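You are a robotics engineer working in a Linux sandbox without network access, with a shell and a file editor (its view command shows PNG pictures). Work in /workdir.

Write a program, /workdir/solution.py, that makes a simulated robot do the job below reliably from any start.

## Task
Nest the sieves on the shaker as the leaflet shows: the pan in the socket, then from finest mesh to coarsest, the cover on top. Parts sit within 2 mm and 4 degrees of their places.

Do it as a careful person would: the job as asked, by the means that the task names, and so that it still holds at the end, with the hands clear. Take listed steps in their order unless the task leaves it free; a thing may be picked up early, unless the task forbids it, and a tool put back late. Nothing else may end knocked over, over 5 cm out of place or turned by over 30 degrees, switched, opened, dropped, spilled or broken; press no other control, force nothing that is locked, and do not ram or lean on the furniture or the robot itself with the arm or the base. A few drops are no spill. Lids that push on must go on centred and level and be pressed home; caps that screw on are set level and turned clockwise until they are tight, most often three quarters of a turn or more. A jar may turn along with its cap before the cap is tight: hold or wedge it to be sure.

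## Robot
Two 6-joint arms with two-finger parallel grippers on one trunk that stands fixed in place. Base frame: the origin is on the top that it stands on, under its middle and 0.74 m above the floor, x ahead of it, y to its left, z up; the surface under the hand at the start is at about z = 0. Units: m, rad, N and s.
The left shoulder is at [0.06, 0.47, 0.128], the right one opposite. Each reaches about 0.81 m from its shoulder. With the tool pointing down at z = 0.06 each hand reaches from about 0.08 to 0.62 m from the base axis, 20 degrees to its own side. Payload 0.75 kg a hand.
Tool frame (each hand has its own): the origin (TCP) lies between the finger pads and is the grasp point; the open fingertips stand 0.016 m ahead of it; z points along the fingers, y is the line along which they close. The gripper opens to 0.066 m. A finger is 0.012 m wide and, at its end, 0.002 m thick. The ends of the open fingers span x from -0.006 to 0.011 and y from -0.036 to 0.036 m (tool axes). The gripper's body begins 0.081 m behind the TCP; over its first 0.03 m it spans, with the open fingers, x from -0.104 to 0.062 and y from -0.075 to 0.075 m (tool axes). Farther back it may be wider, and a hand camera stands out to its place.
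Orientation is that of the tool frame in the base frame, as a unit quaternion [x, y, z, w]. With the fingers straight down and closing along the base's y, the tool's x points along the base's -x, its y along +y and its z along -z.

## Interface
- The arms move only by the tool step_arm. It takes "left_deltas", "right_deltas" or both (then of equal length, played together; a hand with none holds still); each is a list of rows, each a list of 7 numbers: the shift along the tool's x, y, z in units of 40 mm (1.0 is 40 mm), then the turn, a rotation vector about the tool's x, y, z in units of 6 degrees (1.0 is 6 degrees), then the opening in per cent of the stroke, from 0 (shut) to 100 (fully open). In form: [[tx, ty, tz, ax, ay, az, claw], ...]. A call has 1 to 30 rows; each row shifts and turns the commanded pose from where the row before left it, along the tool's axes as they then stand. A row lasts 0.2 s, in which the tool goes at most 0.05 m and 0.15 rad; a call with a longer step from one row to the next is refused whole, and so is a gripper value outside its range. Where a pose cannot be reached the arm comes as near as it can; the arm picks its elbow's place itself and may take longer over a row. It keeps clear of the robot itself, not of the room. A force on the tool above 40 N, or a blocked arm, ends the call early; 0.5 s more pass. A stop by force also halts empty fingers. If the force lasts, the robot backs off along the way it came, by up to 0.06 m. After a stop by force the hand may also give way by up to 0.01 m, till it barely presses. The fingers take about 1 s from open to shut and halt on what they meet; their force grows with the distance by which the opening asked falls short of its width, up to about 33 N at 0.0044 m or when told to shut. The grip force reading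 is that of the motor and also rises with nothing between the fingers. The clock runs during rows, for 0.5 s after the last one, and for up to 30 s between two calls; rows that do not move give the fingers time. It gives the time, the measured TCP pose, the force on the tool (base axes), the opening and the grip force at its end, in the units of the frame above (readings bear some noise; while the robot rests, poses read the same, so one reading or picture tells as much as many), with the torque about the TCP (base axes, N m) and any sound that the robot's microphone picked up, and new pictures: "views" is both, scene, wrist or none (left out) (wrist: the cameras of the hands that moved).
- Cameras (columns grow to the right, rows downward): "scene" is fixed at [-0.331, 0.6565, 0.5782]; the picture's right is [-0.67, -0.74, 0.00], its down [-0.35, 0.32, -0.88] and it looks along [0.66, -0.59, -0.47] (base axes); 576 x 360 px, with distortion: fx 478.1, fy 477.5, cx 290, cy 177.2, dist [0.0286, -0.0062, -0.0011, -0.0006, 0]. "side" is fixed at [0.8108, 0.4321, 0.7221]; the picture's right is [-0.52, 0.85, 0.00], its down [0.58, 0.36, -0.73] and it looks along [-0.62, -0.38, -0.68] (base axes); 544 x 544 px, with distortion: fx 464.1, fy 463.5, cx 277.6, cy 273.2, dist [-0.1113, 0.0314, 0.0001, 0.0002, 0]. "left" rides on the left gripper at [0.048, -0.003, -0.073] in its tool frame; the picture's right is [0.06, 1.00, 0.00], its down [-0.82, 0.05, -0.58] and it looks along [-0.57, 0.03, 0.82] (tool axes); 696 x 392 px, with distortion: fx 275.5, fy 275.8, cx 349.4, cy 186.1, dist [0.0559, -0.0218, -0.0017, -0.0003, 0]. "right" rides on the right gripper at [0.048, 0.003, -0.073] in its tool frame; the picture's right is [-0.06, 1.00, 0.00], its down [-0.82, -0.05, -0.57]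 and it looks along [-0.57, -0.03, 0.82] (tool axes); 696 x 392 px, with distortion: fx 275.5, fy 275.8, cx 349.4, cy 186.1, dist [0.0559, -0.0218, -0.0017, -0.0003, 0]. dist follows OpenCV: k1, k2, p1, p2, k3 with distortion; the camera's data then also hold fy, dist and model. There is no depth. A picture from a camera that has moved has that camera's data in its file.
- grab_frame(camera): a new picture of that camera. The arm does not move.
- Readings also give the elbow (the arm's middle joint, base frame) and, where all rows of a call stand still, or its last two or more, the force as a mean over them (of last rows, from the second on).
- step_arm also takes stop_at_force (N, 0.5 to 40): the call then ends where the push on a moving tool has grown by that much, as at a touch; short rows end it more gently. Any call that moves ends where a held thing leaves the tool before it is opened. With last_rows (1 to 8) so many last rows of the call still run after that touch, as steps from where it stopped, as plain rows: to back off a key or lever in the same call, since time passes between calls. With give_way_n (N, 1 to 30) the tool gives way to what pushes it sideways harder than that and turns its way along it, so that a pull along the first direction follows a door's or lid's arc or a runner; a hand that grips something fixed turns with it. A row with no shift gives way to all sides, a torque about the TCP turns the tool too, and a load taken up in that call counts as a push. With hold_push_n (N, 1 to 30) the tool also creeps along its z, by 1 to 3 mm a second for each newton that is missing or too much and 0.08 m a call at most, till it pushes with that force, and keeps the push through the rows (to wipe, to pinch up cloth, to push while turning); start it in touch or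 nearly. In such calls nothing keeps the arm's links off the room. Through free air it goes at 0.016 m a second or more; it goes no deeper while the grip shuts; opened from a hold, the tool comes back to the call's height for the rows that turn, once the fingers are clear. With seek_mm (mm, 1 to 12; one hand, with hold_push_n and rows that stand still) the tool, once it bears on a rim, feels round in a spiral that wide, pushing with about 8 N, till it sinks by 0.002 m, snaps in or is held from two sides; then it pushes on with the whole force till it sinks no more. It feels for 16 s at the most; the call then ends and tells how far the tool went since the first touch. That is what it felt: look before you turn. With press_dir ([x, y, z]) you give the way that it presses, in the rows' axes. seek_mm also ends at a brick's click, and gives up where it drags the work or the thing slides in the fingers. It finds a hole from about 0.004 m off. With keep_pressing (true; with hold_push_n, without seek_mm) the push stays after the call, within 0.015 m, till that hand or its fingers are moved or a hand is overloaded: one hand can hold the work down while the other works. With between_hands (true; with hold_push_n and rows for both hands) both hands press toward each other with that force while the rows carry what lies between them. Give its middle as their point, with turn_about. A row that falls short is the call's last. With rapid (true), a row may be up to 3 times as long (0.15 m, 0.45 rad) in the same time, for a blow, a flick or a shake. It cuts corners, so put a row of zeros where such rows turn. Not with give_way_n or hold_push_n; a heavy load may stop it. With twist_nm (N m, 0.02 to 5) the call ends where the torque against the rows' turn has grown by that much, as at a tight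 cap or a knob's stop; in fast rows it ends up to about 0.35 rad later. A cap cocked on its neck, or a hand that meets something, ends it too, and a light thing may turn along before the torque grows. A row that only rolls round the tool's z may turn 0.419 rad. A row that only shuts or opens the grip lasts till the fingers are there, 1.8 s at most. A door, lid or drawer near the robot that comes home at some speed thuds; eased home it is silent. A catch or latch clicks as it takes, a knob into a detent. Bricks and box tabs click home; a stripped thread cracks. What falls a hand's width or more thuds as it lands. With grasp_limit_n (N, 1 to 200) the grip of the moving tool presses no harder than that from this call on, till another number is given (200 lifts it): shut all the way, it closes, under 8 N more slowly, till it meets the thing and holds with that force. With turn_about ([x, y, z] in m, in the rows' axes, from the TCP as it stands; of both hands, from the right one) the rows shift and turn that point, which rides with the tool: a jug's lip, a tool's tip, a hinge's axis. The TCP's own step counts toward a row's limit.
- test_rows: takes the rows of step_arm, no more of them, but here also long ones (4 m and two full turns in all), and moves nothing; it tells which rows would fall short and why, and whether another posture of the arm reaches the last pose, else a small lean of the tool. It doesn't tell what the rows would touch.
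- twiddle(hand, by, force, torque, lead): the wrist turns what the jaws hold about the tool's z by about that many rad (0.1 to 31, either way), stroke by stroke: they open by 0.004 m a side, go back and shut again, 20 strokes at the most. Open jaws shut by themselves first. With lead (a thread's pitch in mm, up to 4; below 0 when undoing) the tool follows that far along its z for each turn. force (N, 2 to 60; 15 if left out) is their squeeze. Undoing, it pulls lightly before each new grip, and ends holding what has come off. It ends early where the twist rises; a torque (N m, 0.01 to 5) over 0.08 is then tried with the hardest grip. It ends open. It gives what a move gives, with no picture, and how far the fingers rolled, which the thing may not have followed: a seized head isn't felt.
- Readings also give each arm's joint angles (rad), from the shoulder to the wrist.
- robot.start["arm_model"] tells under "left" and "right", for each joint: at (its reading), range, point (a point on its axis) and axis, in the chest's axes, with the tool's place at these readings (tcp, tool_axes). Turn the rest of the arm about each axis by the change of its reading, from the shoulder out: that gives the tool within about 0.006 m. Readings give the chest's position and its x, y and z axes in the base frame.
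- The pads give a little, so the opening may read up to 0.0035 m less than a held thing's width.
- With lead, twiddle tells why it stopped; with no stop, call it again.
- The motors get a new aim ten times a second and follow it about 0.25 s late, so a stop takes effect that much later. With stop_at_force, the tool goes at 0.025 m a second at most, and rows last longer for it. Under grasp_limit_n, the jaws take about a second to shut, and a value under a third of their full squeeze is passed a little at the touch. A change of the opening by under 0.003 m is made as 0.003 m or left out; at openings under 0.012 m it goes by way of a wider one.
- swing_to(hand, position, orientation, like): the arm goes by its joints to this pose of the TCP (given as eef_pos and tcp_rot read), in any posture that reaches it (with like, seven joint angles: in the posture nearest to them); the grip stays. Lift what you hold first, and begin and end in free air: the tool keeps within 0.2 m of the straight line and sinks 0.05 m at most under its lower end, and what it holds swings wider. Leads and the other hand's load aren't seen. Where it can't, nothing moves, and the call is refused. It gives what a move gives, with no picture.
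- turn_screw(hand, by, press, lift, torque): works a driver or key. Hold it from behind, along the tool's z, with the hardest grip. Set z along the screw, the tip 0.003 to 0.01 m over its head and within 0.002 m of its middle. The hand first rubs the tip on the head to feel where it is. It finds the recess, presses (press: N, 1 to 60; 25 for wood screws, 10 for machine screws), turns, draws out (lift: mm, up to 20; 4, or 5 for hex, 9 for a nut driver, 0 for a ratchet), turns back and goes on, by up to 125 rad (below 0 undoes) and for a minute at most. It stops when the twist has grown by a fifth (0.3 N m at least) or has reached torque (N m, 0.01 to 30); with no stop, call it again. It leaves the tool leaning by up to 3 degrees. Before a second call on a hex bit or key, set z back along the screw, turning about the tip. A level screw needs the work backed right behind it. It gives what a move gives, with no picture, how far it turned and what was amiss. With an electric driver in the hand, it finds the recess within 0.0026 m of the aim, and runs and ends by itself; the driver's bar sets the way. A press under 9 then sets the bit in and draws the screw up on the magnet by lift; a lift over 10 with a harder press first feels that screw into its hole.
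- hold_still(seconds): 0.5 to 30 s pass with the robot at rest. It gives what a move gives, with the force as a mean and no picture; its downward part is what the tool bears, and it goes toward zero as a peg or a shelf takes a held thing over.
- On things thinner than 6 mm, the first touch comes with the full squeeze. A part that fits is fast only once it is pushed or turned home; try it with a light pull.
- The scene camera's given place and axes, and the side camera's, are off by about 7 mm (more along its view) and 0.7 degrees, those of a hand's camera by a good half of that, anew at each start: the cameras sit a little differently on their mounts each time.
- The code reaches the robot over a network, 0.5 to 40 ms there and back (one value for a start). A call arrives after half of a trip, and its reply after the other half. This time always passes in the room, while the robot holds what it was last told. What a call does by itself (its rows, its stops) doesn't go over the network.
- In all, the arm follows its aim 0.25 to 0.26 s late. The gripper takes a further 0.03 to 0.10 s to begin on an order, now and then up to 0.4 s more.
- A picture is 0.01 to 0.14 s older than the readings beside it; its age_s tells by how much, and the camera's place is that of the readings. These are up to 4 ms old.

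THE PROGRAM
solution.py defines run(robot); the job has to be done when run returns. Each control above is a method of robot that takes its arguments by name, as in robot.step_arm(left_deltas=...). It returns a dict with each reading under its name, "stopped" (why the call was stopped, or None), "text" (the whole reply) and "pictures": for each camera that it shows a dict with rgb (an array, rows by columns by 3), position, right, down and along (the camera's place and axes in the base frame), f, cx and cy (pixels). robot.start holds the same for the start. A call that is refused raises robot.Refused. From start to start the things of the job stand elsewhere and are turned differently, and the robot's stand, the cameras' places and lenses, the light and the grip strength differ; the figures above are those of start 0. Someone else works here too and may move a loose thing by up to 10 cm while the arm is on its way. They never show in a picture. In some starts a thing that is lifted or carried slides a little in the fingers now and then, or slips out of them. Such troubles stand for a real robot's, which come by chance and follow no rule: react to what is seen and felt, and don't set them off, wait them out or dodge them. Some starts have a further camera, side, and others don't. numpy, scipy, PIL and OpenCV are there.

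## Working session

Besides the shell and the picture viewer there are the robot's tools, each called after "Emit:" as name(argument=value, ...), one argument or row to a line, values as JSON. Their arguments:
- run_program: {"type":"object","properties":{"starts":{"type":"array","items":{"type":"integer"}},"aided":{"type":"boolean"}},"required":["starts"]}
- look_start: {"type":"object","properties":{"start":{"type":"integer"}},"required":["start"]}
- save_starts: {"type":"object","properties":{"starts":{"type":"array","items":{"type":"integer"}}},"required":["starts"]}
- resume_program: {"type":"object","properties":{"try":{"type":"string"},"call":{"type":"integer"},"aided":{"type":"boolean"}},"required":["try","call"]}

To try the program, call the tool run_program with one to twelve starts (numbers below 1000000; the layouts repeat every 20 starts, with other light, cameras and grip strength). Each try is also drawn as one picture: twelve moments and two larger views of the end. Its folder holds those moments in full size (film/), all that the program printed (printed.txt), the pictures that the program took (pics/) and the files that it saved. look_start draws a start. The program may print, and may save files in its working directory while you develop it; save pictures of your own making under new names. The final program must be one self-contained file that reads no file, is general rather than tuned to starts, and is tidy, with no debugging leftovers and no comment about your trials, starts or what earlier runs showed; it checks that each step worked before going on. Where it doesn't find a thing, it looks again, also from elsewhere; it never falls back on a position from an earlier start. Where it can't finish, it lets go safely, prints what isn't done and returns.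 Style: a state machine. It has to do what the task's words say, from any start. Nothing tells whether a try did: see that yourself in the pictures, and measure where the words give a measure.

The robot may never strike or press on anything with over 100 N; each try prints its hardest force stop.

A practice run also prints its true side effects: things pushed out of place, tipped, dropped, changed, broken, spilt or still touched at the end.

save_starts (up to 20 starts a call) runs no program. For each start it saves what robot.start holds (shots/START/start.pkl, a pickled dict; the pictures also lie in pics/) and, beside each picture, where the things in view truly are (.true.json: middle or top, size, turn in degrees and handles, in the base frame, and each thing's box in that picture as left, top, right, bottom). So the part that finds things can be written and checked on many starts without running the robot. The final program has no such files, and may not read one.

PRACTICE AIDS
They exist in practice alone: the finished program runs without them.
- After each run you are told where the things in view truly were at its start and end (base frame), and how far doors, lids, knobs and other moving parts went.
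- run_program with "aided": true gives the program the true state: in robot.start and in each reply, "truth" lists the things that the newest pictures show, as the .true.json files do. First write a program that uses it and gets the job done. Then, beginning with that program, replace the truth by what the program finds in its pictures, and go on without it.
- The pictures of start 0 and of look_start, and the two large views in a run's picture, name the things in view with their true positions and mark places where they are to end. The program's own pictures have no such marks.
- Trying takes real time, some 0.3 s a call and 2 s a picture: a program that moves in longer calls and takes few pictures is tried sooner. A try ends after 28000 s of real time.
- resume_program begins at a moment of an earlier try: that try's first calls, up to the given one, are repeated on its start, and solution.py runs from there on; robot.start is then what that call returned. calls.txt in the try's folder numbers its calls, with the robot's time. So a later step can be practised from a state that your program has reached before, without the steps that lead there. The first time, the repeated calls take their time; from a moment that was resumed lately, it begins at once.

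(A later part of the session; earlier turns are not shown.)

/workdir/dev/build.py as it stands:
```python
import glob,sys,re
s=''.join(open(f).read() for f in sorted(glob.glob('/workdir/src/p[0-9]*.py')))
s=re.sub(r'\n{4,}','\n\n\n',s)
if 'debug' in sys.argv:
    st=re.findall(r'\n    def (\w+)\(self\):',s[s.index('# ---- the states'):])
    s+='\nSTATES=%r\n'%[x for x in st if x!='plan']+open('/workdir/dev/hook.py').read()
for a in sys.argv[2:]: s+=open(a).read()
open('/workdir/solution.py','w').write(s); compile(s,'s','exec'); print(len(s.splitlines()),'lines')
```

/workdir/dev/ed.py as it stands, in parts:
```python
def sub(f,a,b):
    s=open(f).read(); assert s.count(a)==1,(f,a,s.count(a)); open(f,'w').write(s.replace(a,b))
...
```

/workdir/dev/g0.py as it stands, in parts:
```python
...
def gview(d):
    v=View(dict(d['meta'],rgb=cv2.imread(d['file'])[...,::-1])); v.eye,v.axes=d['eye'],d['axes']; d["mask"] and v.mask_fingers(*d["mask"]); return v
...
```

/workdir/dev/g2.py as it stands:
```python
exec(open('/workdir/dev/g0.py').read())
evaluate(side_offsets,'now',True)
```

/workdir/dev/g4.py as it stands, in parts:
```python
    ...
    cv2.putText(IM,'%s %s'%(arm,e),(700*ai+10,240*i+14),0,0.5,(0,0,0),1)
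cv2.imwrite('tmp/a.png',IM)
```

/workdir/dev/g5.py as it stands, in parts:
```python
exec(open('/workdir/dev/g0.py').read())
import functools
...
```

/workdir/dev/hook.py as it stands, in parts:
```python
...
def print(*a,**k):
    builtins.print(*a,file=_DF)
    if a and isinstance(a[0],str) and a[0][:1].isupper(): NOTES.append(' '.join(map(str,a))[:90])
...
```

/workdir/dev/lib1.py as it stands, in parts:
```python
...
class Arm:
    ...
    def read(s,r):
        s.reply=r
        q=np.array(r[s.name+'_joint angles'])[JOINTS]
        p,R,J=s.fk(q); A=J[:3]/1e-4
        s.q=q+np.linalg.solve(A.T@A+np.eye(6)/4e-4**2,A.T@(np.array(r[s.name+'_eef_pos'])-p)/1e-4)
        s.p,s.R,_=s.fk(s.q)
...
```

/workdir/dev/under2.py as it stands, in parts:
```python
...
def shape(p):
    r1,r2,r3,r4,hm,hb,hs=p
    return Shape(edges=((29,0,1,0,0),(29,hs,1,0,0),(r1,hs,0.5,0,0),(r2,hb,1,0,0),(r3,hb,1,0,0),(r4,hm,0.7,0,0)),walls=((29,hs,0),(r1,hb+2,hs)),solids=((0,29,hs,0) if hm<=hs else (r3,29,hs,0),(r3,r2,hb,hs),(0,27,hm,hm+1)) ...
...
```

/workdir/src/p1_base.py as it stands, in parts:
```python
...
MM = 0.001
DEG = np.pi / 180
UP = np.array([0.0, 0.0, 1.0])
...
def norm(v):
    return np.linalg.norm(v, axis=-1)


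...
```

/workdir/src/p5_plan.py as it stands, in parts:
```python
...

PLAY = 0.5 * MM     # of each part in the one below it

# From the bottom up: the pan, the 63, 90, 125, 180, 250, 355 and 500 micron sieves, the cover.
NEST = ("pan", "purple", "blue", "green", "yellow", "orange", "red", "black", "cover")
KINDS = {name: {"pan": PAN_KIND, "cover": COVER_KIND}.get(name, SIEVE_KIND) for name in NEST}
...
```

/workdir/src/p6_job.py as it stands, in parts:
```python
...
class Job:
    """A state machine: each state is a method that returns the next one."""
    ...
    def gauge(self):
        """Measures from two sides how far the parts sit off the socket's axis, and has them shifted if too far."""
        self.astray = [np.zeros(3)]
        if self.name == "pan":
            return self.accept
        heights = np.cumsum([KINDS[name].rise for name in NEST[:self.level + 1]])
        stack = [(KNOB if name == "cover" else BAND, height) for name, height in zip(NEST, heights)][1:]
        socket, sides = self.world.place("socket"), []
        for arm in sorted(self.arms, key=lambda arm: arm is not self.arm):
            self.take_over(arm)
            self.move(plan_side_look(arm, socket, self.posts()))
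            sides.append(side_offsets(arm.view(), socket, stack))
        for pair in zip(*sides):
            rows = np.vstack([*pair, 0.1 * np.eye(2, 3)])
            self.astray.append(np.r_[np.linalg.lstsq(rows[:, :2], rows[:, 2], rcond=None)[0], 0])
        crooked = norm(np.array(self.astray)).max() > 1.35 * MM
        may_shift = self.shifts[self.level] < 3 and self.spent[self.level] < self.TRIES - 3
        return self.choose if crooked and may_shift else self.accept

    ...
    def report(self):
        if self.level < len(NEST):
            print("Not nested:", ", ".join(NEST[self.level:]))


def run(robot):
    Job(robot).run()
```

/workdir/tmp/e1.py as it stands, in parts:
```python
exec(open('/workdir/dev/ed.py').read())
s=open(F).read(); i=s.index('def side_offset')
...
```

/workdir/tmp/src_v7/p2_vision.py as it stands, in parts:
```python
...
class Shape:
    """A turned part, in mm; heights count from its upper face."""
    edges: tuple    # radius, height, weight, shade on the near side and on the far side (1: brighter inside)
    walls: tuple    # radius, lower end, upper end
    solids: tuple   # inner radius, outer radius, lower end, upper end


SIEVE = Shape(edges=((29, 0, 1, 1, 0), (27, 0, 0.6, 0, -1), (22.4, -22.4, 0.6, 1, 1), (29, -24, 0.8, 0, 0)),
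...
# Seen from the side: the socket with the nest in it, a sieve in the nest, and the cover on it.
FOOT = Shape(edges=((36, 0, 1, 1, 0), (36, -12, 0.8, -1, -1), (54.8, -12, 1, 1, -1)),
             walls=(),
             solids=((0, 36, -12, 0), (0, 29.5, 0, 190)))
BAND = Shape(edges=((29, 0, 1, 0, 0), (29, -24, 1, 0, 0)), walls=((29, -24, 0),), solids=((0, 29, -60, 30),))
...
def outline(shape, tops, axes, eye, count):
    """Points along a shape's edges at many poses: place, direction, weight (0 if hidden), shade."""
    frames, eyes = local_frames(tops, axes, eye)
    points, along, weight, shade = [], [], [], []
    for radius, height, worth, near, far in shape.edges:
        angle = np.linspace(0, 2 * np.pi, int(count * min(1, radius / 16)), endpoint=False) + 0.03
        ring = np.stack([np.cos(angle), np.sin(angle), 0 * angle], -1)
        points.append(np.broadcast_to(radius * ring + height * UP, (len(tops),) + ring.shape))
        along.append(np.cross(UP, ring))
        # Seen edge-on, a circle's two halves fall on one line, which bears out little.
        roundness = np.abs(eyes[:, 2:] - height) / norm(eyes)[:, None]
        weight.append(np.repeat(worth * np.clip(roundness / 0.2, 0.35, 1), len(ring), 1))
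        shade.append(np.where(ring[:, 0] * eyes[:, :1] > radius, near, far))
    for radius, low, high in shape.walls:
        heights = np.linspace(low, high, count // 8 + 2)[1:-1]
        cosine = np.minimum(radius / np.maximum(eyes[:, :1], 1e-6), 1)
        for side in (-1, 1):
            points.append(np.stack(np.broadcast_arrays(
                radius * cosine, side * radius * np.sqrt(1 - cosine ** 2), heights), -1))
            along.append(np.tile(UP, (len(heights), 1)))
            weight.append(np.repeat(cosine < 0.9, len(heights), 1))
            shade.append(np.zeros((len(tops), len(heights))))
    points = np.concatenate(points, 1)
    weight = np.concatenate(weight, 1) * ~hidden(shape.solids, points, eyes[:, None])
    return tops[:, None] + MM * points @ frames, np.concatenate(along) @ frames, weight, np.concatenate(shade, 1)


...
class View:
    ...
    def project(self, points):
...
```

```bash
cd /workdir && cat dev/ed.py && python3 - <<'E'
exec(open('dev/ed.py').read())
sub(V,"""    solids: tuple   # inner radius, outer radius, lower end, upper end
""","""    solids: tuple   # inner radius, outer radius, lower end, upper end
    blurred: tuple = (0, 0)     # the angles from the near side between which its edges run into each other
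""")
sub(V,"""FOOT = Shape(edges=((36, 0, 1, 1, 0), (36, -12, 0.8, -1, -1), (54.8, -12, 1, 1, -1)),
             walls=(),
             solids=((0, 36, -12, 0), (0, 29.5, 0, 190)))""","""FOOT = Shape(edges=((36, 0, 1, 1, 0), (31, 0, 1, -1, -1), (36, -12, 0.8, -1, -1), (54.8, -12, 1, 1, -1)),
             walls=(),
             solids=((0, 36, -12, 0), (0, 29.5, 0, 190)),
             blurred=(57 * DEG, 97 * DEG))""")
sub(V,"""        weight.append(np.repeat(worth * np.clip(roundness / 0.2, 0.35, 1), len(ring), 1))
""","""        sharp = (ring[:, 0] >= np.cos(shape.blurred[0])) | (ring[:, 0] <= np.cos(shape.blurred[1]))
        weight.append(worth * np.clip(roundness / 0.2, 0.35, 1) * sharp)
""")
E
python3 dev/g2.py | head -5; cat src/p4_arm.py
```

```text
def sub(f,a,b):
    s=open(f).read(); assert s.count(a)==1,(f,a,s.count(a)); open(f,'w').write(s.replace(a,b))
def cut(f,a,b,new):
    s=open(f).read(); i=s.index(a); j=s.index(b,i); open(f,'w').write(s[:i]+new+s[j:])
V,F,A,P,J,H=['/workdir/'+x for x in('src/p2_vision.py','src/p3_find.py','src/p4_arm.py','src/p5_plan.py','src/p6_job.py','dev/hook.py')]
now nan 0 rms by level [0.39 0.4  0.38 0.42 0.43 0.41 0.49 0.45]
   mean left [ 0.05  0.03 -0.06 -0.04 -0.02 -0.01 -0.05 -0.05]
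   mean right [-0.01  0.1  -0.08 -0.04 -0.01  0.    0.08  0.05]
   slope at top: rms 0.48
   repeat slope: rms 0.52 mad 0.17

# ---------------------------------------------------------------- the arms

class Chain:
    """An arm's kinematics: waist, shoulder, elbow and a three-joint wrist."""

    def __init__(self, start, name):
        model, real = start["arm_model"][name], [0, 1, 3, 4, 5, 6]
        chest, chest_axes = np.array(start["chest position"]), np.array(start["chest axes"])
        self.points = np.array(model["point"])[real] @ chest_axes + chest
        self.axes = unit(np.array(model["axis"])[real] @ chest_axes)
        self.tcp = np.array(model["tcp"]) @ chest_axes + chest
        self.tool = Rotation.from_matrix((np.array(model["tool_axes"]) @ chest_axes).T).as_matrix()
        self.limits = np.array(model["range"])[real].T
        self.tcp, self.tool, self.points, self.axes = self.links(-np.array(model["at"])[real])
        self.shoulder = self.points[1]
        self.signs = np.sign(self.axes.sum(1))
        upper, lower = self.points[2] - self.shoulder, self.points[4] - self.points[2]
        self.lengths = norm(upper), norm(lower)
        self.crooks = np.arctan2(upper[0], upper[2]), np.arctan2(lower[0], lower[2])
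        self.wrist = self.tool.T @ (self.points[4] - self.tcp)

    def links(self, joints):
        """The tool's place and axes, and each joint's point and axis."""
        rotation, shift, points, axes = np.eye(3), np.zeros(3), [], []
        for angle, point, axis in zip(joints, self.points, self.axes):
            points.append(rotation @ point + shift)
            axes.append(rotation @ axis)
            rotation = rotation @ turn(axis * angle)
            shift = points[-1] - rotation @ point
        return rotation @ self.tcp + shift, rotation @ self.tool, np.array(points), np.array(axes)

    def pose(self, joints):
        return self.links(joints)[:2]

    def solve(self, origin, axes):
        """The joints for a tool pose, elbow up; out of reach, the arm is stretched toward it."""
        x, y, z = origin + axes @ self.wrist - self.shoulder
        a, b = self.lengths
        bend = np.arccos(np.clip((x * x + y * y + z * z - a * a - b * b) / (2 * a * b), -1, 1))
        waist = np.arctan2(y, x)
        lift = np.arctan2(np.hypot(x, y), z) - np.arctan2(b * np.sin(bend), a + b * np.cos(bend)) - self.crooks[0]
        elbow = bend + self.crooks[0] - self.crooks[1]
        rest = (turn(UP * waist) @ turn([0, lift + elbow, 0])).T @ axes @ self.tool.T
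        return self.signs * [waist, lift, elbow, np.arctan2(rest[1, 2], rest[0, 2]),
                             np.arccos(np.clip(rest[2, 2], -1, 1)), np.arctan2(rest[2, 1], -rest[2, 0])]

    def within_reach(self, origin, axes):
        """A tool pose, drawn in toward the shoulder if the arm would have to be stretched for it."""
        x, y, z = origin + axes @ self.wrist - self.shoulder
        a, b = self.lengths
        farthest = np.sqrt(max(a * a + b * b + 2 * a * b * np.cos(0.35) - z * z, 0))
        return origin - unit(np.array([x, y, 0])) * max(np.hypot(x, y) - farthest, 0), axes

    def bend(self, joints):
        """How far (rad) the elbow is from straight."""
        return abs(joints[2]) - self.crooks[0] + self.crooks[1]

    def ease(self, joints):
        """How far (rad) a posture is from joint limits, a stretched arm and a straight wrist."""
        x, y, _ = self.links(joints)[2][4] - self.shoulder
        return min((joints - self.limits[0]).min(), (self.limits[1] - joints).min(), self.bend(joints) - 0.4,
                   abs(joints[4]) - 0.15, 2.0 - abs(joints[3]), 1.9 - abs(joints[0]), 5 * (np.hypot(x, y) - 0.09))

    def heading(self, point):
        return np.arctan2(point[1] - self.shoulder[1], point[0] - self.shoulder[0])


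class Interrupted(Exception):
    """A move ended early."""


class Arm:
    """One arm. Its poses are in the true base frame, as far as the joints' offsets are known."""

    def __init__(self, robot, name):
        self.robot, self.name, self.chain = robot, name, Chain(robot.start, name)
        self.side = 1 if name == "left" else -1
        self.offsets = np.zeros(6)
        self.claw = 100.0
        self.note(robot.start)
        self.aim = self.chain.pose(self.read)
        camera = View(robot.start["pictures"][name])
        self.mount = self.aim[1].T @ (camera.eye - self.aim[0]), camera.axes @ self.aim[1]
        self.shift = np.zeros(3)

    def note(self, reply):
        self.read = self.chain.solve(np.array(reply[self.name + "_eef_pos"]),
                                     Rotation.from_quat(reply[self.name + "_tcp_rot"]).as_matrix())
        self.opening = reply[self.name + "_opening"]
        self.angles = reply[self.name + "_joint angles"]

    @property
    def joints(self):
        return self.read + self.offsets

    @property
    def pose(self):
        return self.chain.pose(self.joints)

    def shoot(self):
        """A picture of the hand's camera, and the joints as they read for it."""
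        picture = self.robot.grab_frame(camera=self.name)["pictures"][self.name]
        axes = np.array([picture[k] for k in ("right", "down", "along")]).T @ self.mount[1]
        self.read = self.chain.solve(picture["position"] - axes @ self.mount[0], axes)
        return picture, self.read, self.opening

    def view(self, shot=None):
        picture, read, opening = shot or self.shoot()
        origin, axes = self.chain.pose(read + self.offsets)
        view = View(picture)
        view.eye, view.axes = origin + axes @ (self.mount[0] + self.shift), self.mount[1] @ axes.T
        view.arm, view.read, view.tool = self, read, (origin, axes)
        view.mask_fingers(origin, axes, opening)
        return view

    def play(self, aims):
        """Sends the commanded pose through a list of poses, as the motors reckon them."""
        rows = []
        for origin, axes in (self.chain.within_reach(*aim) for aim in aims):
            start, start_axes = self.aim
            spin = rotvec(start_axes.T @ axes)
            count = int(max(norm(origin - start) / 0.045, norm(spin) / 0.13)) + 1
            for i in range(count):
                shift = (start_axes @ turn(spin * i / count)).T @ (origin - start) / count
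                rows.append([*(shift / 0.04).tolist(), *(spin / count / (6 * DEG)).tolist(), self.claw])
            self.aim = origin, axes
        for first in range(0, len(rows), 30):
            reply = self.robot.step_arm(**{self.name + "_deltas": rows[first:first + 30]})
            self.note(reply)
            if reply["stopped"] or "out of reach" in reply["text"]:
                self.aim = self.chain.pose(self.read)
                raise Interrupted(reply["stopped"] or "the pose is out of reach")

    def resume(self):
        """After a stop, gives the motors a command that is known again."""
        origin, axes = self.aim
        try:
            self.note(self.robot.swing_to(hand=self.name, position=origin.tolist(), like=self.angles,
                                          orientation=Rotation.from_matrix(axes).as_quat().tolist()))
        except self.robot.Refused:
            self.aim = self.chain.pose(self.read)

    def travel(self, postures):
        """Goes through postures, each leg straight in the joints, eased at its ends."""
        aims, here = [], self.chain.solve(*self.aim)
        for posture in postures:
            leg = posture - self.offsets - here
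            length = norm(self.chain.pose(here + leg)[0] - self.chain.pose(here)[0])
            share = np.linspace(0, 1, int(max(length / 0.025, norm(leg) / 0.1)) + 3)[1:]
            aims += [self.chain.pose(here + leg * s) for s in 0.5 * share + 0.25 * (1 - np.cos(np.pi * share))]
            here = here + leg
        self.play(aims)

    def nudge(self, shift, spin=np.zeros(3), start=None):
        """Shifts the command, and turns it about the tool point."""
        count = int(max(norm(shift) / 0.008, norm(spin) / 0.03)) + 1
        origin, axes = start or self.aim
        self.play([(origin + shift * s, turn(spin * s) @ axes)
                   for s in np.linspace(0, 1, count + 1)[start is None:]])

    def turn_joints(self, change):
        self.play([self.chain.pose(self.chain.solve(*self.aim) + change)])

    def rise_to(self, height):
        """Goes straight up until the tool point is at least about that high."""
        for _ in range(3):
            short = height - self.pose[0][2]
            if short > 3 * MM:
                # The shoulder's slack is taken up first, or the elbow would lead and push the tool aside.
                joints = self.chain.solve(*self.aim)
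                joints[1] = min(joints[1], self.read[1] - 0.01)
                self.nudge(UP * min(short + 4 * MM, 0.1), start=self.chain.pose(joints))

    def set_claw(self, opening):
        self.claw = float(100 * opening / FULL_OPENING)
        self.play([self.aim] * 2)


class Descent:
    """Brings a tool down along an axis, steering by the readings.

    The shoulder and the elbow have much slack. It is taken up at the outset, and then they never turn back.
    """

    HEAVY = np.array([False, True, True, False, False, False])

    def __init__(self, arm, goal, axes, axis):
        """Moves across onto the line that leads to the goal, and takes up the slack."""
        self.arm, self.axes, self.axis = arm, axes, axis
        for _ in range(2):
            aside, spin = self.offset(goal)[0], rotvec(axes @ arm.pose[1].T)
            if norm(aside) > 4 * MM or norm(spin) > 0.8 * DEG:
                arm.nudge(aside, spin)
        start, way = arm.read, arm.chain.solve(arm.pose[0] - 0.01 * axis, arm.pose[1]) - arm.joints
        self.senses = np.where(self.HEAVY & (way < 0), -1, 1)
        for _ in range(20):
            stuck = self.HEAVY & (self.senses * (arm.read - start) < 0.0022)
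            if not stuck.any():
                break
            arm.turn_joints(0.005 * self.senses * stuck)

    def offset(self, goal):
        """The way to a goal: across the axis, and down along it."""
        way = goal - self.arm.pose[0]
        return way - (way @ self.axis) * self.axis, -way @ self.axis

    def step(self, shift):
        """Shifts the tool point, letting the tool lean a little where that spares a joint from turning back."""
        origin, axes, points, hinges = self.arm.chain.links(self.arm.joints)
        effects = np.vstack([np.cross(hinges, origin - points).T / MM, hinges.T / (5 * DEG)])
        wanted = np.r_[shift / MM, 0.2 * rotvec(self.axes @ axes.T) / (5 * DEG)]
        amounts = lsq_linear(effects * self.senses, wanted, (np.where(self.HEAVY, 0, -np.inf), np.inf), "bvls").x
        self.arm.turn_joints(self.senses * amounts)

    def to(self, goal, slack, pace, give=0.02):
        """Goes down to a goal; False if something holds the tool back, so that it trails its command by `give`."""
        pressed = 0.0
        for count in range(30):
            aside, drop = self.offset(goal)
            allowed = slack * (1 + 0.08 * count)
            if drop < 0.7 * MM and norm(aside) < allowed:
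                return True
            centred = norm(aside) < 1.5 * allowed + 0.25 * drop
            down = np.clip(0.6 * drop, 1.2 * MM, pace) if centred and drop >= 0.7 * MM else 0.0
            self.step(0.9 * aside - down * self.axis)
            pressed = max(pressed + down - (drop - self.offset(goal)[1]), 0.0)
            if pressed > (give if drop > 3 * MM else 7 * MM):
                return drop <= 3 * MM
        return False


# ---------------------------------------------------------------- what has been seen

@dataclass
class Sighting:
    name: str
    arm: Arm
    read: np.ndarray    # the joints as they read
    seen: Pose          # in the tool frame
    track: int          # the same for as long as the thing has not moved
    upright: bool

    @property
    def pose(self):
        return self.seen.out_of(*self.arm.chain.pose(self.read + self.arm.offsets))


class World:
    """Where things were last seen. Things seen twice, or standing level, calibrate the arms."""

    OFFSET_DOUBT = np.array([1.0, 0.7, 0.8, 2.0, 2.0, 3.0]) * DEG

    def __init__(self, arms):
        self.arms, self.sightings, self.latest, self.places = arms, [], {}, {}
        self.traces = {}    # the last known poses of what has gone

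    def where(self, name):
        """A thing's pose as last seen."""
        return self.latest[name].pose

    def place(self, name):
        """A thing's top by all its sightings together."""
        return self.places.get(self.latest[name].track, self.where(name).top)

    def spots(self):
        """Where the parts stood when they were first seen."""
        return list({s.name: s.pose.top for s in self.sightings[::-1] if s.name != "socket"}.values())

    def forget(self, name):
        if name in self.latest:
            self.traces[name] = self.latest.pop(name).pose

    def record(self, name, view, pose, same_within):
        last = self.latest.get(name)
        unmoved = last is not None and norm(last.pose.top - pose.top) < same_within
        self.latest[name] = Sighting(name, view.arm, view.read, pose.into(*view.tool),
                                     last.track if unmoved else len(self.sightings), pose.axis[2] > np.cos(8 * DEG))
        self.sightings.append(self.latest[name])

    def calibrate(self):
        """Robust least squares for the joints' offsets, with each track's place as an unknown."""
        tracks = sorted({s.track for s in self.sightings})
        size = 12 + 3 * len(tracks)
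        rows, sides = [], []
        for s in self.sightings:
            origin, axes, points, hinges = s.arm.chain.links(s.read + s.arm.offsets)
            pose, ray = s.seen.out_of(origin, axes), axes @ (s.seen.top - s.arm.mount[0])
            column, place, distance = 6 * self.arms.index(s.arm), 12 + 3 * tracks.index(s.track), norm(ray)
            row = np.zeros((5, size))
            row[:3, column:column + 6] = np.cross(hinges, pose.top - points).T
            row[:3, place:place + 3] = -np.eye(3)
            row[3:, column:column + 6] = np.cross(hinges, pose.axis).T[:2]
            depth, weight = np.outer(ray, ray) / distance ** 2, np.zeros((5, 5))
            weight[:3, :3] = (np.eye(3) - depth) / (MM + 0.002 * distance) + depth / (MM + 0.04 * distance ** 2)
            weight[3:, 3:] = np.eye(2) * s.upright / ((0.6 + 3 * distance) * DEG)
            rows.append(weight @ row)
            sides.append(weight @ (row[:, column:column + 6] @ s.arm.offsets - np.r_[pose.top, pose.axis[:2]]))
        if not rows:
            return
        rows, sides = np.array(rows), np.array(sides)
        prior = np.diag(np.r_[np.tile(self.OFFSET_DOUBT, 2) ** -2.0, np.full(size - 12, 1e-3)])
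        trust = np.ones_like(sides)
        for _ in range(8):
            weighted = (rows * trust[..., None]).reshape(-1, size)
            solution = np.linalg.solve(weighted.T @ rows.reshape(-1, size) + prior, weighted.T @ sides.ravel())
            misfit = rows @ solution - sides
            trust = np.repeat(1 / (1 + np.stack([norm(misfit[:, :3]), norm(misfit[:, 3:])], 1) ** 2 / 4), (3, 2), 1)
        for i, arm in enumerate(self.arms):
            arm.offsets = solution[6 * i:6 * i + 6]
        self.places = dict(zip(tracks, solution[12:].reshape(-1, 3)))
```

```bash
cd /workdir && cat > dev/g7.py <<'E'
exec(open('/workdir/dev/g0.py').read())
ims=[];seen=set()
for d in D:
    lay=int(d['run'].split('start')[1])%20
    if d['level']==8 and lay not in seen:
        seen.add(lay); v=gview(d); c=v.project(d['socket']+0.1*UP).astype(int); im=cv2.imread(d['file'])[70:380,c[0]-55:c[0]+55][::-1,::-1]
        im=cv2.resize(im,None,fx=1.7,fy=1.7,interpolation=cv2.INTER_CUBIC); cv2.putText(im,str(lay),(3,20),0,0.7,(0,0,255),2); ims.append(im)
ims+=[0*ims[0]]*(-len(ims)%9)
cv2.imwrite('tmp/a.png',np.vstack([np.hstack(ims[i:i+9]) for i in range(0,len(ims),9)]))
E
python3 dev/g7.py
```

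```text
(no output)
```

View /workdir/tmp/a.png

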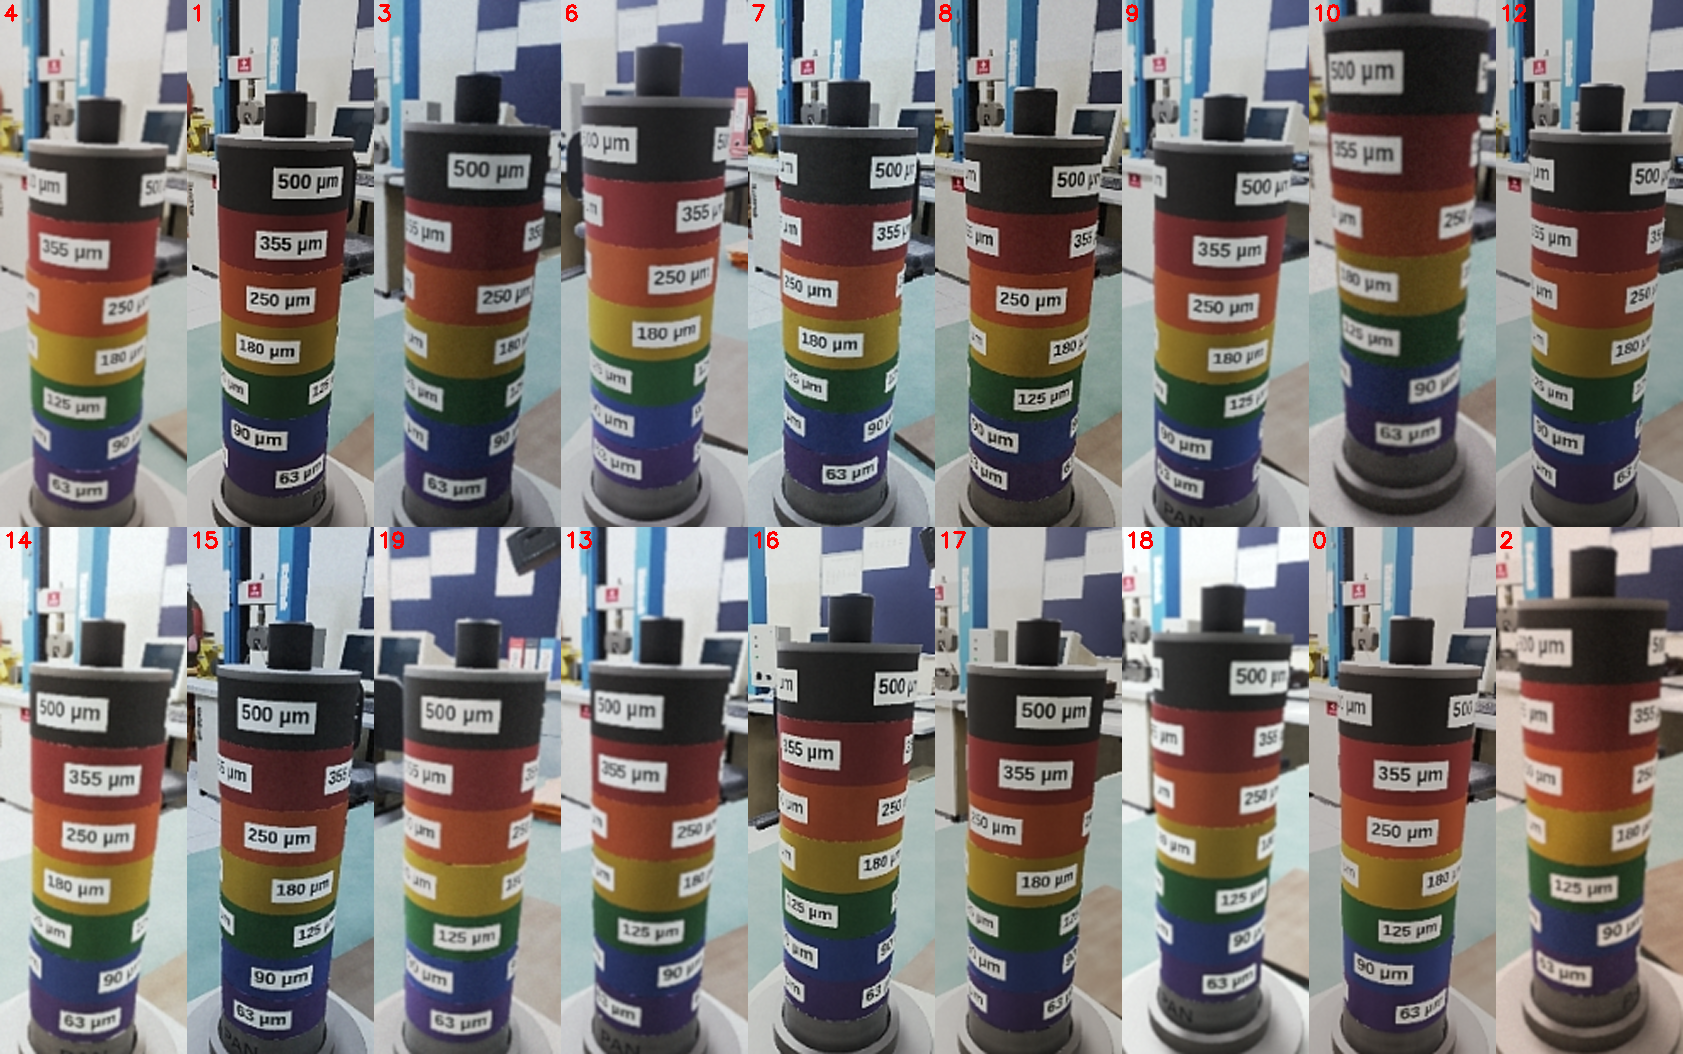

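```bash
cd /workdir && python3 - <<'E'
exec(open('dev/ed.py').read())
sub(P,"""PLAY = 0.5 * MM     # of each part in the one below it
""","""PLAY = 0.5 * MM         # of each part in the one below it
STRAIGHT = 1.3 * MM     # a part farther off the socket's axis calls for a correction
TOLERANCE = 2 * MM
""")
sub(J,"""        crooked = norm(np.array(self.astray)).max() > 1.35 * MM
""","""        crooked = norm(np.array(self.astray)).max() > STRAIGHT
""")
sub(J,"""            print("Not nested:", ", ".join(NEST[self.level:]))
""","""            print("Not nested:", ", ".join(NEST[self.level:]))
        for name, offset in zip(NEST[:self.level], self.astray):
            if norm(offset) > TOLERANCE:
                print(f"Not centred: {name} sits {norm(offset) / MM:.1f} mm off the socket's axis.")
""")
E
cat > dev/pre_strict.py <<'E'

_g=Job.gauge
def gauge(s):
    global STRAIGHT
    STRAIGHT=(0.3 if s.level==8 and s.shifts[8]<2 else 1.3)*MM
    return _g(s)
Job.gauge=gauge
E
grep -h "gauge" runs/025_start104/debug.txt runs/028_start66/debug.txt runs/028_start70/debug.txt | grep -v "^>" | cut -c1-150; python3 dev/build.py debug dev/pre_strict.py
```

```text
   gauge purple (-0.9,-0.5) true [-1.  0.]
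   gauge blue (-0.9,-0.1) (-0.3,1.2) true [0. 1.]
   gauge green (-0.8,-0.3) (-0.2,-0.7) (0.2,-0.7) true [ 0. -1.]
   gauge yellow (-0.7,-0.1) (0.0,-0.1) (0.5,-0.1) (0.7,0.2) true [1. 0.]
   gauge orange (-0.7,-0.3) (0.1,-0.1) (0.4,-0.3) (0.1,-0.8) (0.1,-1.3) true [ 0. -1.]
   gauge red (-0.6,-1.0) (0.1,-1.6) (0.5,-2.3) (0.4,-3.0) (0.4,-3.7) (0.3,-4.3) true [ 1. -4.]
   gauge red (-0.5,-0.6) (0.3,-0.6) (0.6,-0.4) (0.8,0.2) (0.4,1.2) (0.1,1.8) true [1. 2.]
   gauge red (-0.6,-0.6) (0.2,-0.5) (0.5,-0.1) (1.0,0.6) (0.7,1.0) (0.7,0.6) true [1. 0.]
   gauge black (-0.5,-0.7) (0.4,-0.5) (0.7,-0.2) (1.1,0.5) (0.8,1.1) (0.8,0.7) (0.6,0.7) true [1. 0.]
   gauge cover (-0.6,-0.7) (0.3,-0.5) (0.4,-0.2) (0.8,0.4) (0.6,0.8) (0.2,-0.1) (0.1,-0.8) (0.2,-0.6) true [ 1. -1.]
   gauge purple (0.3,0.6) true [0. 1.]
   gauge blue (0.0,0.1) (-0.6,-0.4) true [0. 0.]
   gauge green (0.1,0.1) (-0.8,-0.7) (-0.7,-1.2) true [ 0. -1.]
   gauge green (0.5,-0.0) (0.5,-0.2) (-0.0,0.5) true [0. 1.]
   gauge yellow (0.4,0.1) (0.3,-0.2) (-0.1,0.3) (-0.3,0.6) true [0. 1.]
   gauge orange (0.4,-0.1) (0.3,-0.3) (-0.3,0.1) (-0.5,0.4) (-0.7,0.5) true [-1.  1.]
   gauge red (0.4,-0.0) (0.3,-0.2) (-0.1,0.2) (-0.4,0.3) (-0.4,0.2) (-0.2,0.5) true [0. 1.]
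   gauge black (0.5,-0.0) (0.2,-0.2) (-0.2,0.2) (-0.5,0.3) (-0.4,0.3) (-0.3,0.3) (-0.4,-0.2) true [0. 0.]
   gauge cover (0.3,-0.0) (0.2,-0.3) (-0.2,0.1) (-0.4,0.3) (-0.4,0.2) (-0.2,0.3) (0.2,-0.1) (-0.0,-0.6) true [0. 0.]
   gauge purple (-0.2,-0.4) true [0. 0.]
   gauge blue (-0.2,-0.4) (0.0,-0.3) true [0. 0.]
   gauge green (-0.2,-0.3) (0.4,0.3) (0.6,0.4) true [1. 0.]
   gauge yellow (-0.1,-0.6) (0.6,0.3) (0.4,0.2) (0.1,-0.1) true [0. 0.]
   gauge orange (-0.3,-0.3) (0.0,-0.1) (-0.4,-0.2) (-1.3,-0.7) (-1.7,-0.4) true [-1.  0.]
   gauge orange (-0.0,-0.4) (0.1,-0.3) (-0.2,-0.4) (0.4,-0.5) (0.5,-0.6) true [1. 0.]
   gauge red (-0.2,-0.3) (-0.1,-0.3) (-0.2,-0.3) (0.3,-0.4) (0.6,-0.1) (0.5,0.3) true [1. 0.]
   gauge black (-0.1,-0.6) (-0.1,-0.3) (-0.3,-0.4) (0.2,-0.5) (0.4,-0.3) (0.4,0.1) (-0.1,0.3) true [1. 1.]
   gauge cover (-0.1,-0.4) (-0.1,-0.0) (-0.2,-0.1) (0.3,-0.1) (0.6,0.3) (0.6,0.6) (-0.2,0.2) (0.0,0.4) true [0. 0.]
1739 lines
```

Emit:
run_program(
  starts=[123,74,119,70,66,65,111,63],
  aided=true,
)

```text
start 123: the program ran to its end; ended at 705 s after 581 calls; force stops 0; side effects: none; picture: runs/030_start123/film.png
truly, at the start (base frame, m): sieve shaker middle [0.293, -0.103, 0.042], turned -88.0 degrees; receiver pan middle [0.243, -0.387, 0.026], turned -81.0 degrees; purple test sieve middle [0.367, 0.242, 0.026], turned -151.0 degrees; blue test sieve middle [0.32, -0.24, 0.026], turned 171.0 degrees; green test sieve middle [0.174, 0.249, 0.022], turned 114.0 degrees; yellow test sieve middle [0.208, -0.251, 0.026], turned -90.0 degrees; orange test sieve middle [0.364, 0.074, 0.026], turned -115.0 degrees; red test sieve middle [0.237, 0.16, 0.026], turned -90.0 degrees; black test sieve middle [0.334, -0.364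, 0.026], turned -166.0 degrees; sieve cover middle [0.255, 0.069, 0.024], turned 149.0 degrees; wide sieve board middle [0.28, 0.16, 0.005], turned -90.0 degrees; sieve nest leaflet middle [0.564, 0.162, 0.133], turned -91.0 degrees; short sieve board middle [0.28, -0.3, 0.005], turned -90.0 degrees
truly, at the end (base frame, m): sieve shaker middle [0.293, -0.103, 0.042], turned -88.0 degrees; receiver pan middle [0.294, -0.103, 0.088], turned -49.0 degrees; purple test sieve middle [0.293, -0.103, 0.112], turned -148.0 degrees; blue test sieve middle [0.293, -0.104, 0.136], turned 147.0 degrees; green test sieve middle [0.294, -0.104, 0.16], turned 161.0 degrees; yellow test sieve middle [0.294, -0.104, 0.184], turned -85.0 degrees; orange test sieve middle [0.293, -0.104, 0.208], turned -100.0 degrees; red test sieve middle [0.294, -0.103, 0.232], turned -67.0 degrees; black test sieve middle [0.294, -0.103, 0.256], turned -131.0 degrees; sieve cover middle [0.294, -0.103, 0.278], turned 174.0 degrees; short sieve board middle [0.28, -0.3, 0.005], turned -90.0 degrees; wide sieve board middle [0.28, 0.16, 0.005], turned -90.0 degrees; sieve nest leaflet middle [0.564, 0.162, 0.133], turned -91.0 degrees
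END level 9 pics 110 cpu 72 {'shift': 2} [] gauges [0.9, 0.6, 0.7, 0.9, 0.8, 0.7, 0.8, 0.7, 0.7, 0.7]

start 74: the program ran to its end; ended at 709 s after 609 calls; force stops 0; side effects: none; picture: runs/030_start74/film.png
truly, at the start (base frame, m): sieve shaker middle [0.35, -0.09, 0.042], turned -90.0 degrees; receiver pan middle [0.253, -0.323, 0.026], turned -146.0 degrees; purple test sieve middle [0.397, 0.271, 0.026], turned 118.0 degrees; blue test sieve middle [0.369, -0.224, 0.026], turned 56.0 degrees; green test sieve middle [0.222, 0.241, 0.021], turned -24.0 degrees; yellow test sieve middle [0.237, -0.215, 0.022], turned 26.0 degrees; orange test sieve middle [0.373, 0.072, 0.026], turned -90.0 degrees; red test sieve middle [0.362, 0.178, 0.026], turned 100.0 degrees; black test sieve middle [0.422, -0.376, 0.023], turned 45.0 degrees; sieve cover middle [0.287, 0.072, 0.024], turned -90.0 degrees; wide sieve board middle [0.33, 0.16, 0.005], turned -90.0 degrees; short sieve board middle [0.33, -0.3, 0.005], turned -90.0 degrees; sieve nest leaflet middle [0.605, 0.214, 0.133], turned -92.0 degrees
truly, at the end (base frame, m): sieve shaker middle [0.35, -0.09, 0.042], turned -90.0 degrees; receiver pan middle [0.35, -0.09, 0.088], turned -130.0 degrees; purple test sieve middle [0.351, -0.09, 0.112], turned 116.0 degrees; blue test sieve middle [0.351, -0.091, 0.136], turned 30.0 degrees; green test sieve middle [0.35, -0.09, 0.16], turned -60.0 degrees; yellow test sieve middle [0.349, -0.09, 0.184], turned -30.0 degrees; orange test sieve middle [0.349, -0.09, 0.208], turned -132.0 degrees; red test sieve middle [0.35, -0.09, 0.232], turned 111.0 degrees; black test sieve middle [0.35, -0.09, 0.256], turned 82.0 degrees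; sieve cover middle [0.35, -0.089, 0.278], turned -64.0 degrees; short sieve board middle [0.329, -0.3, 0.005], turned -90.0 degrees; wide sieve board middle [0.33, 0.16, 0.005], turned -90.0 degrees; sieve nest leaflet middle [0.605, 0.214, 0.133], turned -92.0 degrees
END level 9 pics 110 cpu 72 {'shift': 2} [] gauges [0.7, 1.3, 1.2, 1.0, 1.1, 1.2, 1.0, 1.1, 1.2, 1.1]

start 119: the program ran to its end; ended at 696 s after 579 calls; force stops 0; side effects: none; picture: runs/030_start119/film.png
truly, at the start (base frame, m): sieve shaker middle [0.234, -0.09, 0.042], turned 167.0 degrees; receiver pan middle [0.187, -0.345, 0.026], turned -90.0 degrees; purple test sieve middle [0.32, 0.12, 0.022], turned -112.0 degrees; blue test sieve middle [0.328, -0.243, 0.024], turned 20.0 degrees; green test sieve middle [0.194, 0.259, 0.026], turned -99.0 degrees; yellow test sieve middle [0.187, -0.255, 0.026], turned -90.0 degrees; orange test sieve middle [0.278, 0.241, 0.026], turned -83.0 degrees; red test sieve middle [0.18, 0.172, 0.026], turned -99.0 degrees; black test sieve middle [0.317, -0.388, 0.022], turned 140.0 degrees; sieve cover middle [0.166, 0.086, 0.024], turned -99.0 degrees; sieve nest leaflet middle [0.507, 0.135, 0.133], turned -88.0 degrees; wide sieve board middle [0.223, 0.166, 0.005], turned -99.0 degrees; short sieve board middle [0.23, -0.3, 0.005], turned -90.0 degrees
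truly, at the end (base frame, m): sieve shaker middle [0.234, -0.09, 0.042], turned 167.0 degrees; receiver pan middle [0.234, -0.09, 0.088], turned 21.0 degrees; purple test sieve middle [0.234, -0.089, 0.112], turned -145.0 degrees; blue test sieve middle [0.234, -0.09, 0.136], turned 51.0 degrees; green test sieve middle [0.234, -0.09, 0.16], turned -145.0 degrees; yellow test sieve middle [0.234, -0.089, 0.184], turned -84.0 degrees; orange test sieve middle [0.234, -0.089, 0.208], turned -80.0 degrees; red test sieve middle [0.234, -0.089, 0.232], turned -74.0 degrees; black test sieve middle [0.234, -0.09, 0.256], turned -161.0 degrees; sieve cover middle [0.234, -0.089, 0.278], turned -128.0 degrees; short sieve board middle [0.23, -0.3, 0.005], turned -90.0 degrees; wide sieve board middle [0.223, 0.166, 0.005], turned -99.0 degrees; sieve nest leaflet middle [0.507, 0.135, 0.133], turned -88.0 degrees
END level 9 pics 110 cpu 74 {'shift': 2} [] gauges [0.9, 0.3, 0.7, 1.1, 0.6, 0.6, 0.7, 0.6, 0.7, 0.7]

start 70: the program ran to its end; ended at 757 s after 646 calls; force stops 0; side effects: none; picture: runs/030_start70/film.png
truly, at the start (base frame, m): sieve shaker middle [0.345, -0.092, 0.042], turned -95.0 degrees; receiver pan middle [0.282, -0.376, 0.026], turned 82.0 degrees; purple test sieve middle [0.378, 0.18, 0.026], turned -74.0 degrees; blue test sieve middle [0.431, -0.242, 0.023], turned 122.0 degrees; green test sieve middle [0.263, 0.231, 0.026], turned -60.0 degrees; yellow test sieve middle [0.25, -0.236, 0.026], turned -49.0 degrees; orange test sieve middle [0.39, 0.077, 0.026], turned -88.0 degrees; red test sieve middle [0.397, 0.265, 0.026], turned -160.0 degrees; black test sieve middle [0.369, -0.357, 0.026], turned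 22.0 degrees; sieve cover middle [0.287, 0.082, 0.024], turned -155.0 degrees; wide sieve board middle [0.344, 0.163, 0.005], turned -88.0 degrees; sieve nest leaflet middle [0.572, 0.148, 0.133], turned -87.0 degrees; short sieve board middle [0.33, -0.3, 0.005], turned -90.0 degrees
truly, at the end (base frame, m): sieve shaker middle [0.345, -0.092, 0.042], turned -95.0 degrees; receiver pan middle [0.345, -0.092, 0.088], turned 110.0 degrees; purple test sieve middle [0.346, -0.092, 0.112], turned -125.0 degrees; blue test sieve middle [0.345, -0.092, 0.136], turned 146.0 degrees; green test sieve middle [0.345, -0.092, 0.16], turned -45.0 degrees; yellow test sieve middle [0.345, -0.092, 0.184], turned -49.0 degrees; orange test sieve middle [0.345, -0.092, 0.208], turned -73.0 degrees; red test sieve middle [0.345, -0.092, 0.232], turned -163.0 degrees; black test sieve middle [0.345, -0.092, 0.256], turned 76.0 degrees; sieve cover middle [0.346, -0.092, 0.278], turned -125.0 degrees; short sieve board middle [0.328, -0.301, 0.005], turned -90.0 degrees; wide sieve board middle [0.344, 0.163, 0.005], turned -88.0 degrees; sieve nest leaflet middle [0.572, 0.148, 0.133], turned -87.0 degrees
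END level 9 pics 121 cpu 88 {'search': 1, 'shift': 3, 'inspect': 2} [] gauges [0.4, 0.6, 0.4, 1.9, 0.9, 0.4, 0.4, 0.5, 0.8, 0.5, 0.5]

start 66: the program ran to its end; ended at 836 s after 725 calls; force stops 0; side effects: none; picture: runs/030_start66/film.png
truly, at the start (base frame, m): sieve shaker middle [0.242, -0.041, 0.042], turned 105.0 degrees; receiver pan middle [0.211, -0.324, 0.026], turned 0.0 degrees; purple test sieve middle [0.394, 0.167, 0.017], turned -4.0 degrees; blue test sieve middle [0.323, -0.23, 0.026], turned -86.0 degrees; green test sieve middle [0.184, 0.284, 0.024], turned -135.0 degrees; yellow test sieve middle [0.181, -0.236, 0.023], turned -12.0 degrees; orange test sieve middle [0.319, 0.131, 0.026], turned -92.0 degrees; red test sieve middle [0.351, 0.3, 0.026], turned 34.0 degrees; black test sieve middle [0.329, -0.319, 0.026], turned -86.0 degrees; sieve cover middle [0.217, 0.159, 0.024], turned -104.0 degrees; wide sieve board middle [0.279, 0.221, 0.005], turned -92.0 degrees; sieve nest leaflet middle [0.556, 0.203, 0.133], turned -87.0 degrees; short sieve board middle [0.283, -0.277, 0.005], turned -86.0 degrees
truly, at the end (base frame, m): sieve shaker middle [0.242, -0.041, 0.042], turned 105.0 degrees; receiver pan middle [0.242, -0.041, 0.088], turned 62.0 degrees; purple test sieve middle [0.241, -0.041, 0.112], turned -61.0 degrees; blue test sieve middle [0.242, -0.04, 0.136], turned -62.0 degrees; green test sieve middle [0.242, -0.041, 0.16], turned -172.0 degrees; yellow test sieve middle [0.242, -0.041, 0.184], turned -9.0 degrees; orange test sieve middle [0.241, -0.041, 0.208], turned -130.0 degrees; red test sieve middle [0.242, -0.041, 0.232], turned 23.0 degrees; black test sieve middle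 [0.242, -0.041, 0.256], turned -67.0 degrees; sieve cover middle [0.242, -0.04, 0.278], turned -81.0 degrees; short sieve board middle [0.283, -0.277, 0.005], turned -86.0 degrees; wide sieve board middle [0.276, 0.222, 0.005], turned -92.0 degrees; sieve nest leaflet middle [0.556, 0.203, 0.133], turned -87.0 degrees
END level 9 pics 130 cpu 87 {'withdraw': 2, 'shift': 4} [] gauges [0.9, 0.9, 0.9, 0.7, 1.3, 1.0, 0.7, 1.1, 0.9, 1.1, 1.4, 0.9]

start 65: the program ran to its end; ended at 715 s after 598 calls; force stops 0; side effects: none; picture: runs/030_start65/film.png
truly, at the start (base frame, m): sieve shaker middle [0.35, -0.09, 0.042], turned -90.0 degrees; receiver pan middle [0.255, -0.346, 0.026], turned 142.0 degrees; purple test sieve middle [0.441, 0.16, 0.021], turned 177.0 degrees; blue test sieve middle [0.409, -0.264, 0.026], turned 53.0 degrees; green test sieve middle [0.27, 0.229, 0.026], turned -99.0 degrees; yellow test sieve middle [0.255, -0.231, 0.026], turned -149.0 degrees; orange test sieve middle [0.354, 0.141, 0.026], turned -1.0 degrees; red test sieve middle [0.372, 0.262, 0.026], turned 28.0 degrees; black test sieve middle [0.424, -0.389, 0.023], turned -86.0 degrees; sieve cover middle [0.266, 0.093, 0.024], turned 50.0 degrees; wide sieve board middle [0.33, 0.16, 0.005], turned -90.0 degrees; sieve nest leaflet middle [0.59, 0.226, 0.133], turned -88.0 degrees; short sieve board middle [0.333, -0.308, 0.005], turned -94.0 degrees
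truly, at the end (base frame, m): sieve shaker middle [0.35, -0.09, 0.042], turned -90.0 degrees; receiver pan middle [0.35, -0.09, 0.088], turned 162.0 degrees; purple test sieve middle [0.351, -0.09, 0.112], turned 143.0 degrees; blue test sieve middle [0.35, -0.09, 0.136], turned 86.0 degrees; green test sieve middle [0.35, -0.091, 0.16], turned -83.0 degrees; yellow test sieve middle [0.35, -0.09, 0.184], turned -147.0 degrees; orange test sieve middle [0.351, -0.09, 0.208], turned -111.0 degrees; red test sieve middle [0.35, -0.09, 0.232], turned 29.0 degrees; black test sieve middle [0.35, -0.09, 0.256], turned -45.0 degrees; sieve cover middle [0.35, -0.09, 0.278], turned 79.0 degrees; short sieve board middle [0.332, -0.308, 0.005], turned -94.0 degrees; wide sieve board middle [0.33, 0.16, 0.005], turned -90.0 degrees; sieve nest leaflet middle [0.59, 0.226, 0.133], turned -88.0 degrees
END level 9 pics 113 cpu 89 {'search': 1, 'withdraw': 1, 'shift': 2} [] gauges [0.9, 0.6, 0.9, 0.4, 0.8, 0.4, 0.4, 0.5, 0.6, 0.5]

start 111: the program ran to its end; ended at 773 s after 672 calls; force stops 0; side effects: none; picture: runs/030_start111/film.png
truly, at the start (base frame, m): sieve shaker middle [0.34, -0.039, 0.042], turned 106.0 degrees; receiver pan middle [0.283, -0.333, 0.026], turned -179.0 degrees; purple test sieve middle [0.39, 0.249, 0.026], turned 31.0 degrees; blue test sieve middle [0.349, -0.207, 0.026], turned 0.0 degrees; green test sieve middle [0.229, 0.289, 0.023], turned -97.0 degrees; yellow test sieve middle [0.257, -0.253, 0.026], turned 84.0 degrees; orange test sieve middle [0.409, 0.115, 0.026], turned 47.0 degrees; red test sieve middle [0.287, 0.21, 0.026], turned -90.0 degrees; black test sieve middle [0.378, -0.305,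 0.026], turned -94.0 degrees; sieve cover middle [0.287, 0.122, 0.024], turned -90.0 degrees; wide sieve board middle [0.33, 0.21, 0.005], turned -90.0 degrees; short sieve board middle [0.338, -0.257, 0.005], turned -94.0 degrees; sieve nest leaflet middle [0.581, 0.259, 0.133], turned -92.0 degrees
truly, at the end (base frame, m): sieve shaker middle [0.34, -0.039, 0.042], turned 106.0 degrees; receiver pan middle [0.34, -0.04, 0.088], turned -172.0 degrees; purple test sieve middle [0.34, -0.04, 0.112], turned 14.0 degrees; blue test sieve middle [0.34, -0.039, 0.136], turned -16.0 degrees; green test sieve middle [0.34, -0.039, 0.16], turned -169.0 degrees; yellow test sieve middle [0.34, -0.039, 0.184], turned 94.0 degrees; orange test sieve middle [0.34, -0.04, 0.208], turned 50.0 degrees; red test sieve middle [0.34, -0.04, 0.232], turned -73.0 degrees; black test sieve middle [0.34, -0.039, 0.256], turned -35.0 degrees; sieve cover middle [0.341, -0.039, 0.278], turned -64.0 degrees; short sieve board middle [0.338, -0.257, 0.005], turned -94.0 degrees; wide sieve board middle [0.33, 0.21, 0.005], turned -90.0 degrees; sieve nest leaflet middle [0.581, 0.259, 0.133], turned -92.0 degrees
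END level 9 pics 120 cpu 82 {'withdraw': 1, 'shift': 3} [] gauges [1.2, 1.1, 1.5, 1.1, 1.0, 1.1, 1.0, 1.1, 1.1, 1.1, 1.1]

start 63: the program ran to its end; ended at 751 s after 604 calls; force stops 0; side effects: none; picture: runs/030_start63/film.png
truly, at the start (base frame, m): sieve shaker middle [0.293, -0.103, 0.042], turned -88.0 degrees; receiver pan middle [0.243, -0.387, 0.026], turned -81.0 degrees; purple test sieve middle [0.367, 0.242, 0.026], turned -151.0 degrees; blue test sieve middle [0.32, -0.24, 0.026], turned 171.0 degrees; green test sieve middle [0.174, 0.249, 0.022], turned 114.0 degrees; yellow test sieve middle [0.208, -0.251, 0.026], turned -90.0 degrees; orange test sieve middle [0.364, 0.074, 0.026], turned -115.0 degrees; red test sieve middle [0.237, 0.16, 0.026], turned -90.0 degrees; black test sieve middle [0.334, -0.364, 0.026], turned -166.0 degrees; sieve cover middle [0.255, 0.069, 0.024], turned 149.0 degrees; wide sieve board middle [0.28, 0.16, 0.005], turned -90.0 degrees; short sieve board middle [0.28, -0.3, 0.005], turned -90.0 degrees; sieve nest leaflet middle [0.564, 0.162, 0.133], turned -91.0 degrees
truly, at the end (base frame, m): sieve shaker middle [0.293, -0.103, 0.042], turned -88.0 degrees; receiver pan middle [0.294, -0.104, 0.088], turned -48.0 degrees; purple test sieve middle [0.294, -0.103, 0.112], turned -151.0 degrees; blue test sieve middle [0.294, -0.104, 0.136], turned 146.0 degrees; green test sieve middle [0.294, -0.104, 0.16], turned 33.0 degrees; yellow test sieve middle [0.293, -0.104, 0.184], turned -87.0 degrees; orange test sieve middle [0.293, -0.104, 0.208], turned -101.0 degrees; red test sieve middle [0.293, -0.104, 0.232], turned -65.0 degrees; black test sieve middle [0.293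, -0.104, 0.256], turned -133.0 degrees; sieve cover middle [0.293, -0.104, 0.278], turned 168.0 degrees; short sieve board middle [0.28, -0.3, 0.005], turned -90.0 degrees; wide sieve board middle [0.28, 0.16, 0.005], turned -90.0 degrees; sieve nest leaflet middle [0.564, 0.162, 0.133], turned -91.0 degrees
END level 9 pics 114 cpu 86 {'withdraw': 1, 'search': 1, 'shift': 2} [] gauges [0.5, 0.4, 0.5, 0.8, 0.6, 0.7, 0.7, 0.5, 0.7, 0.6]
```

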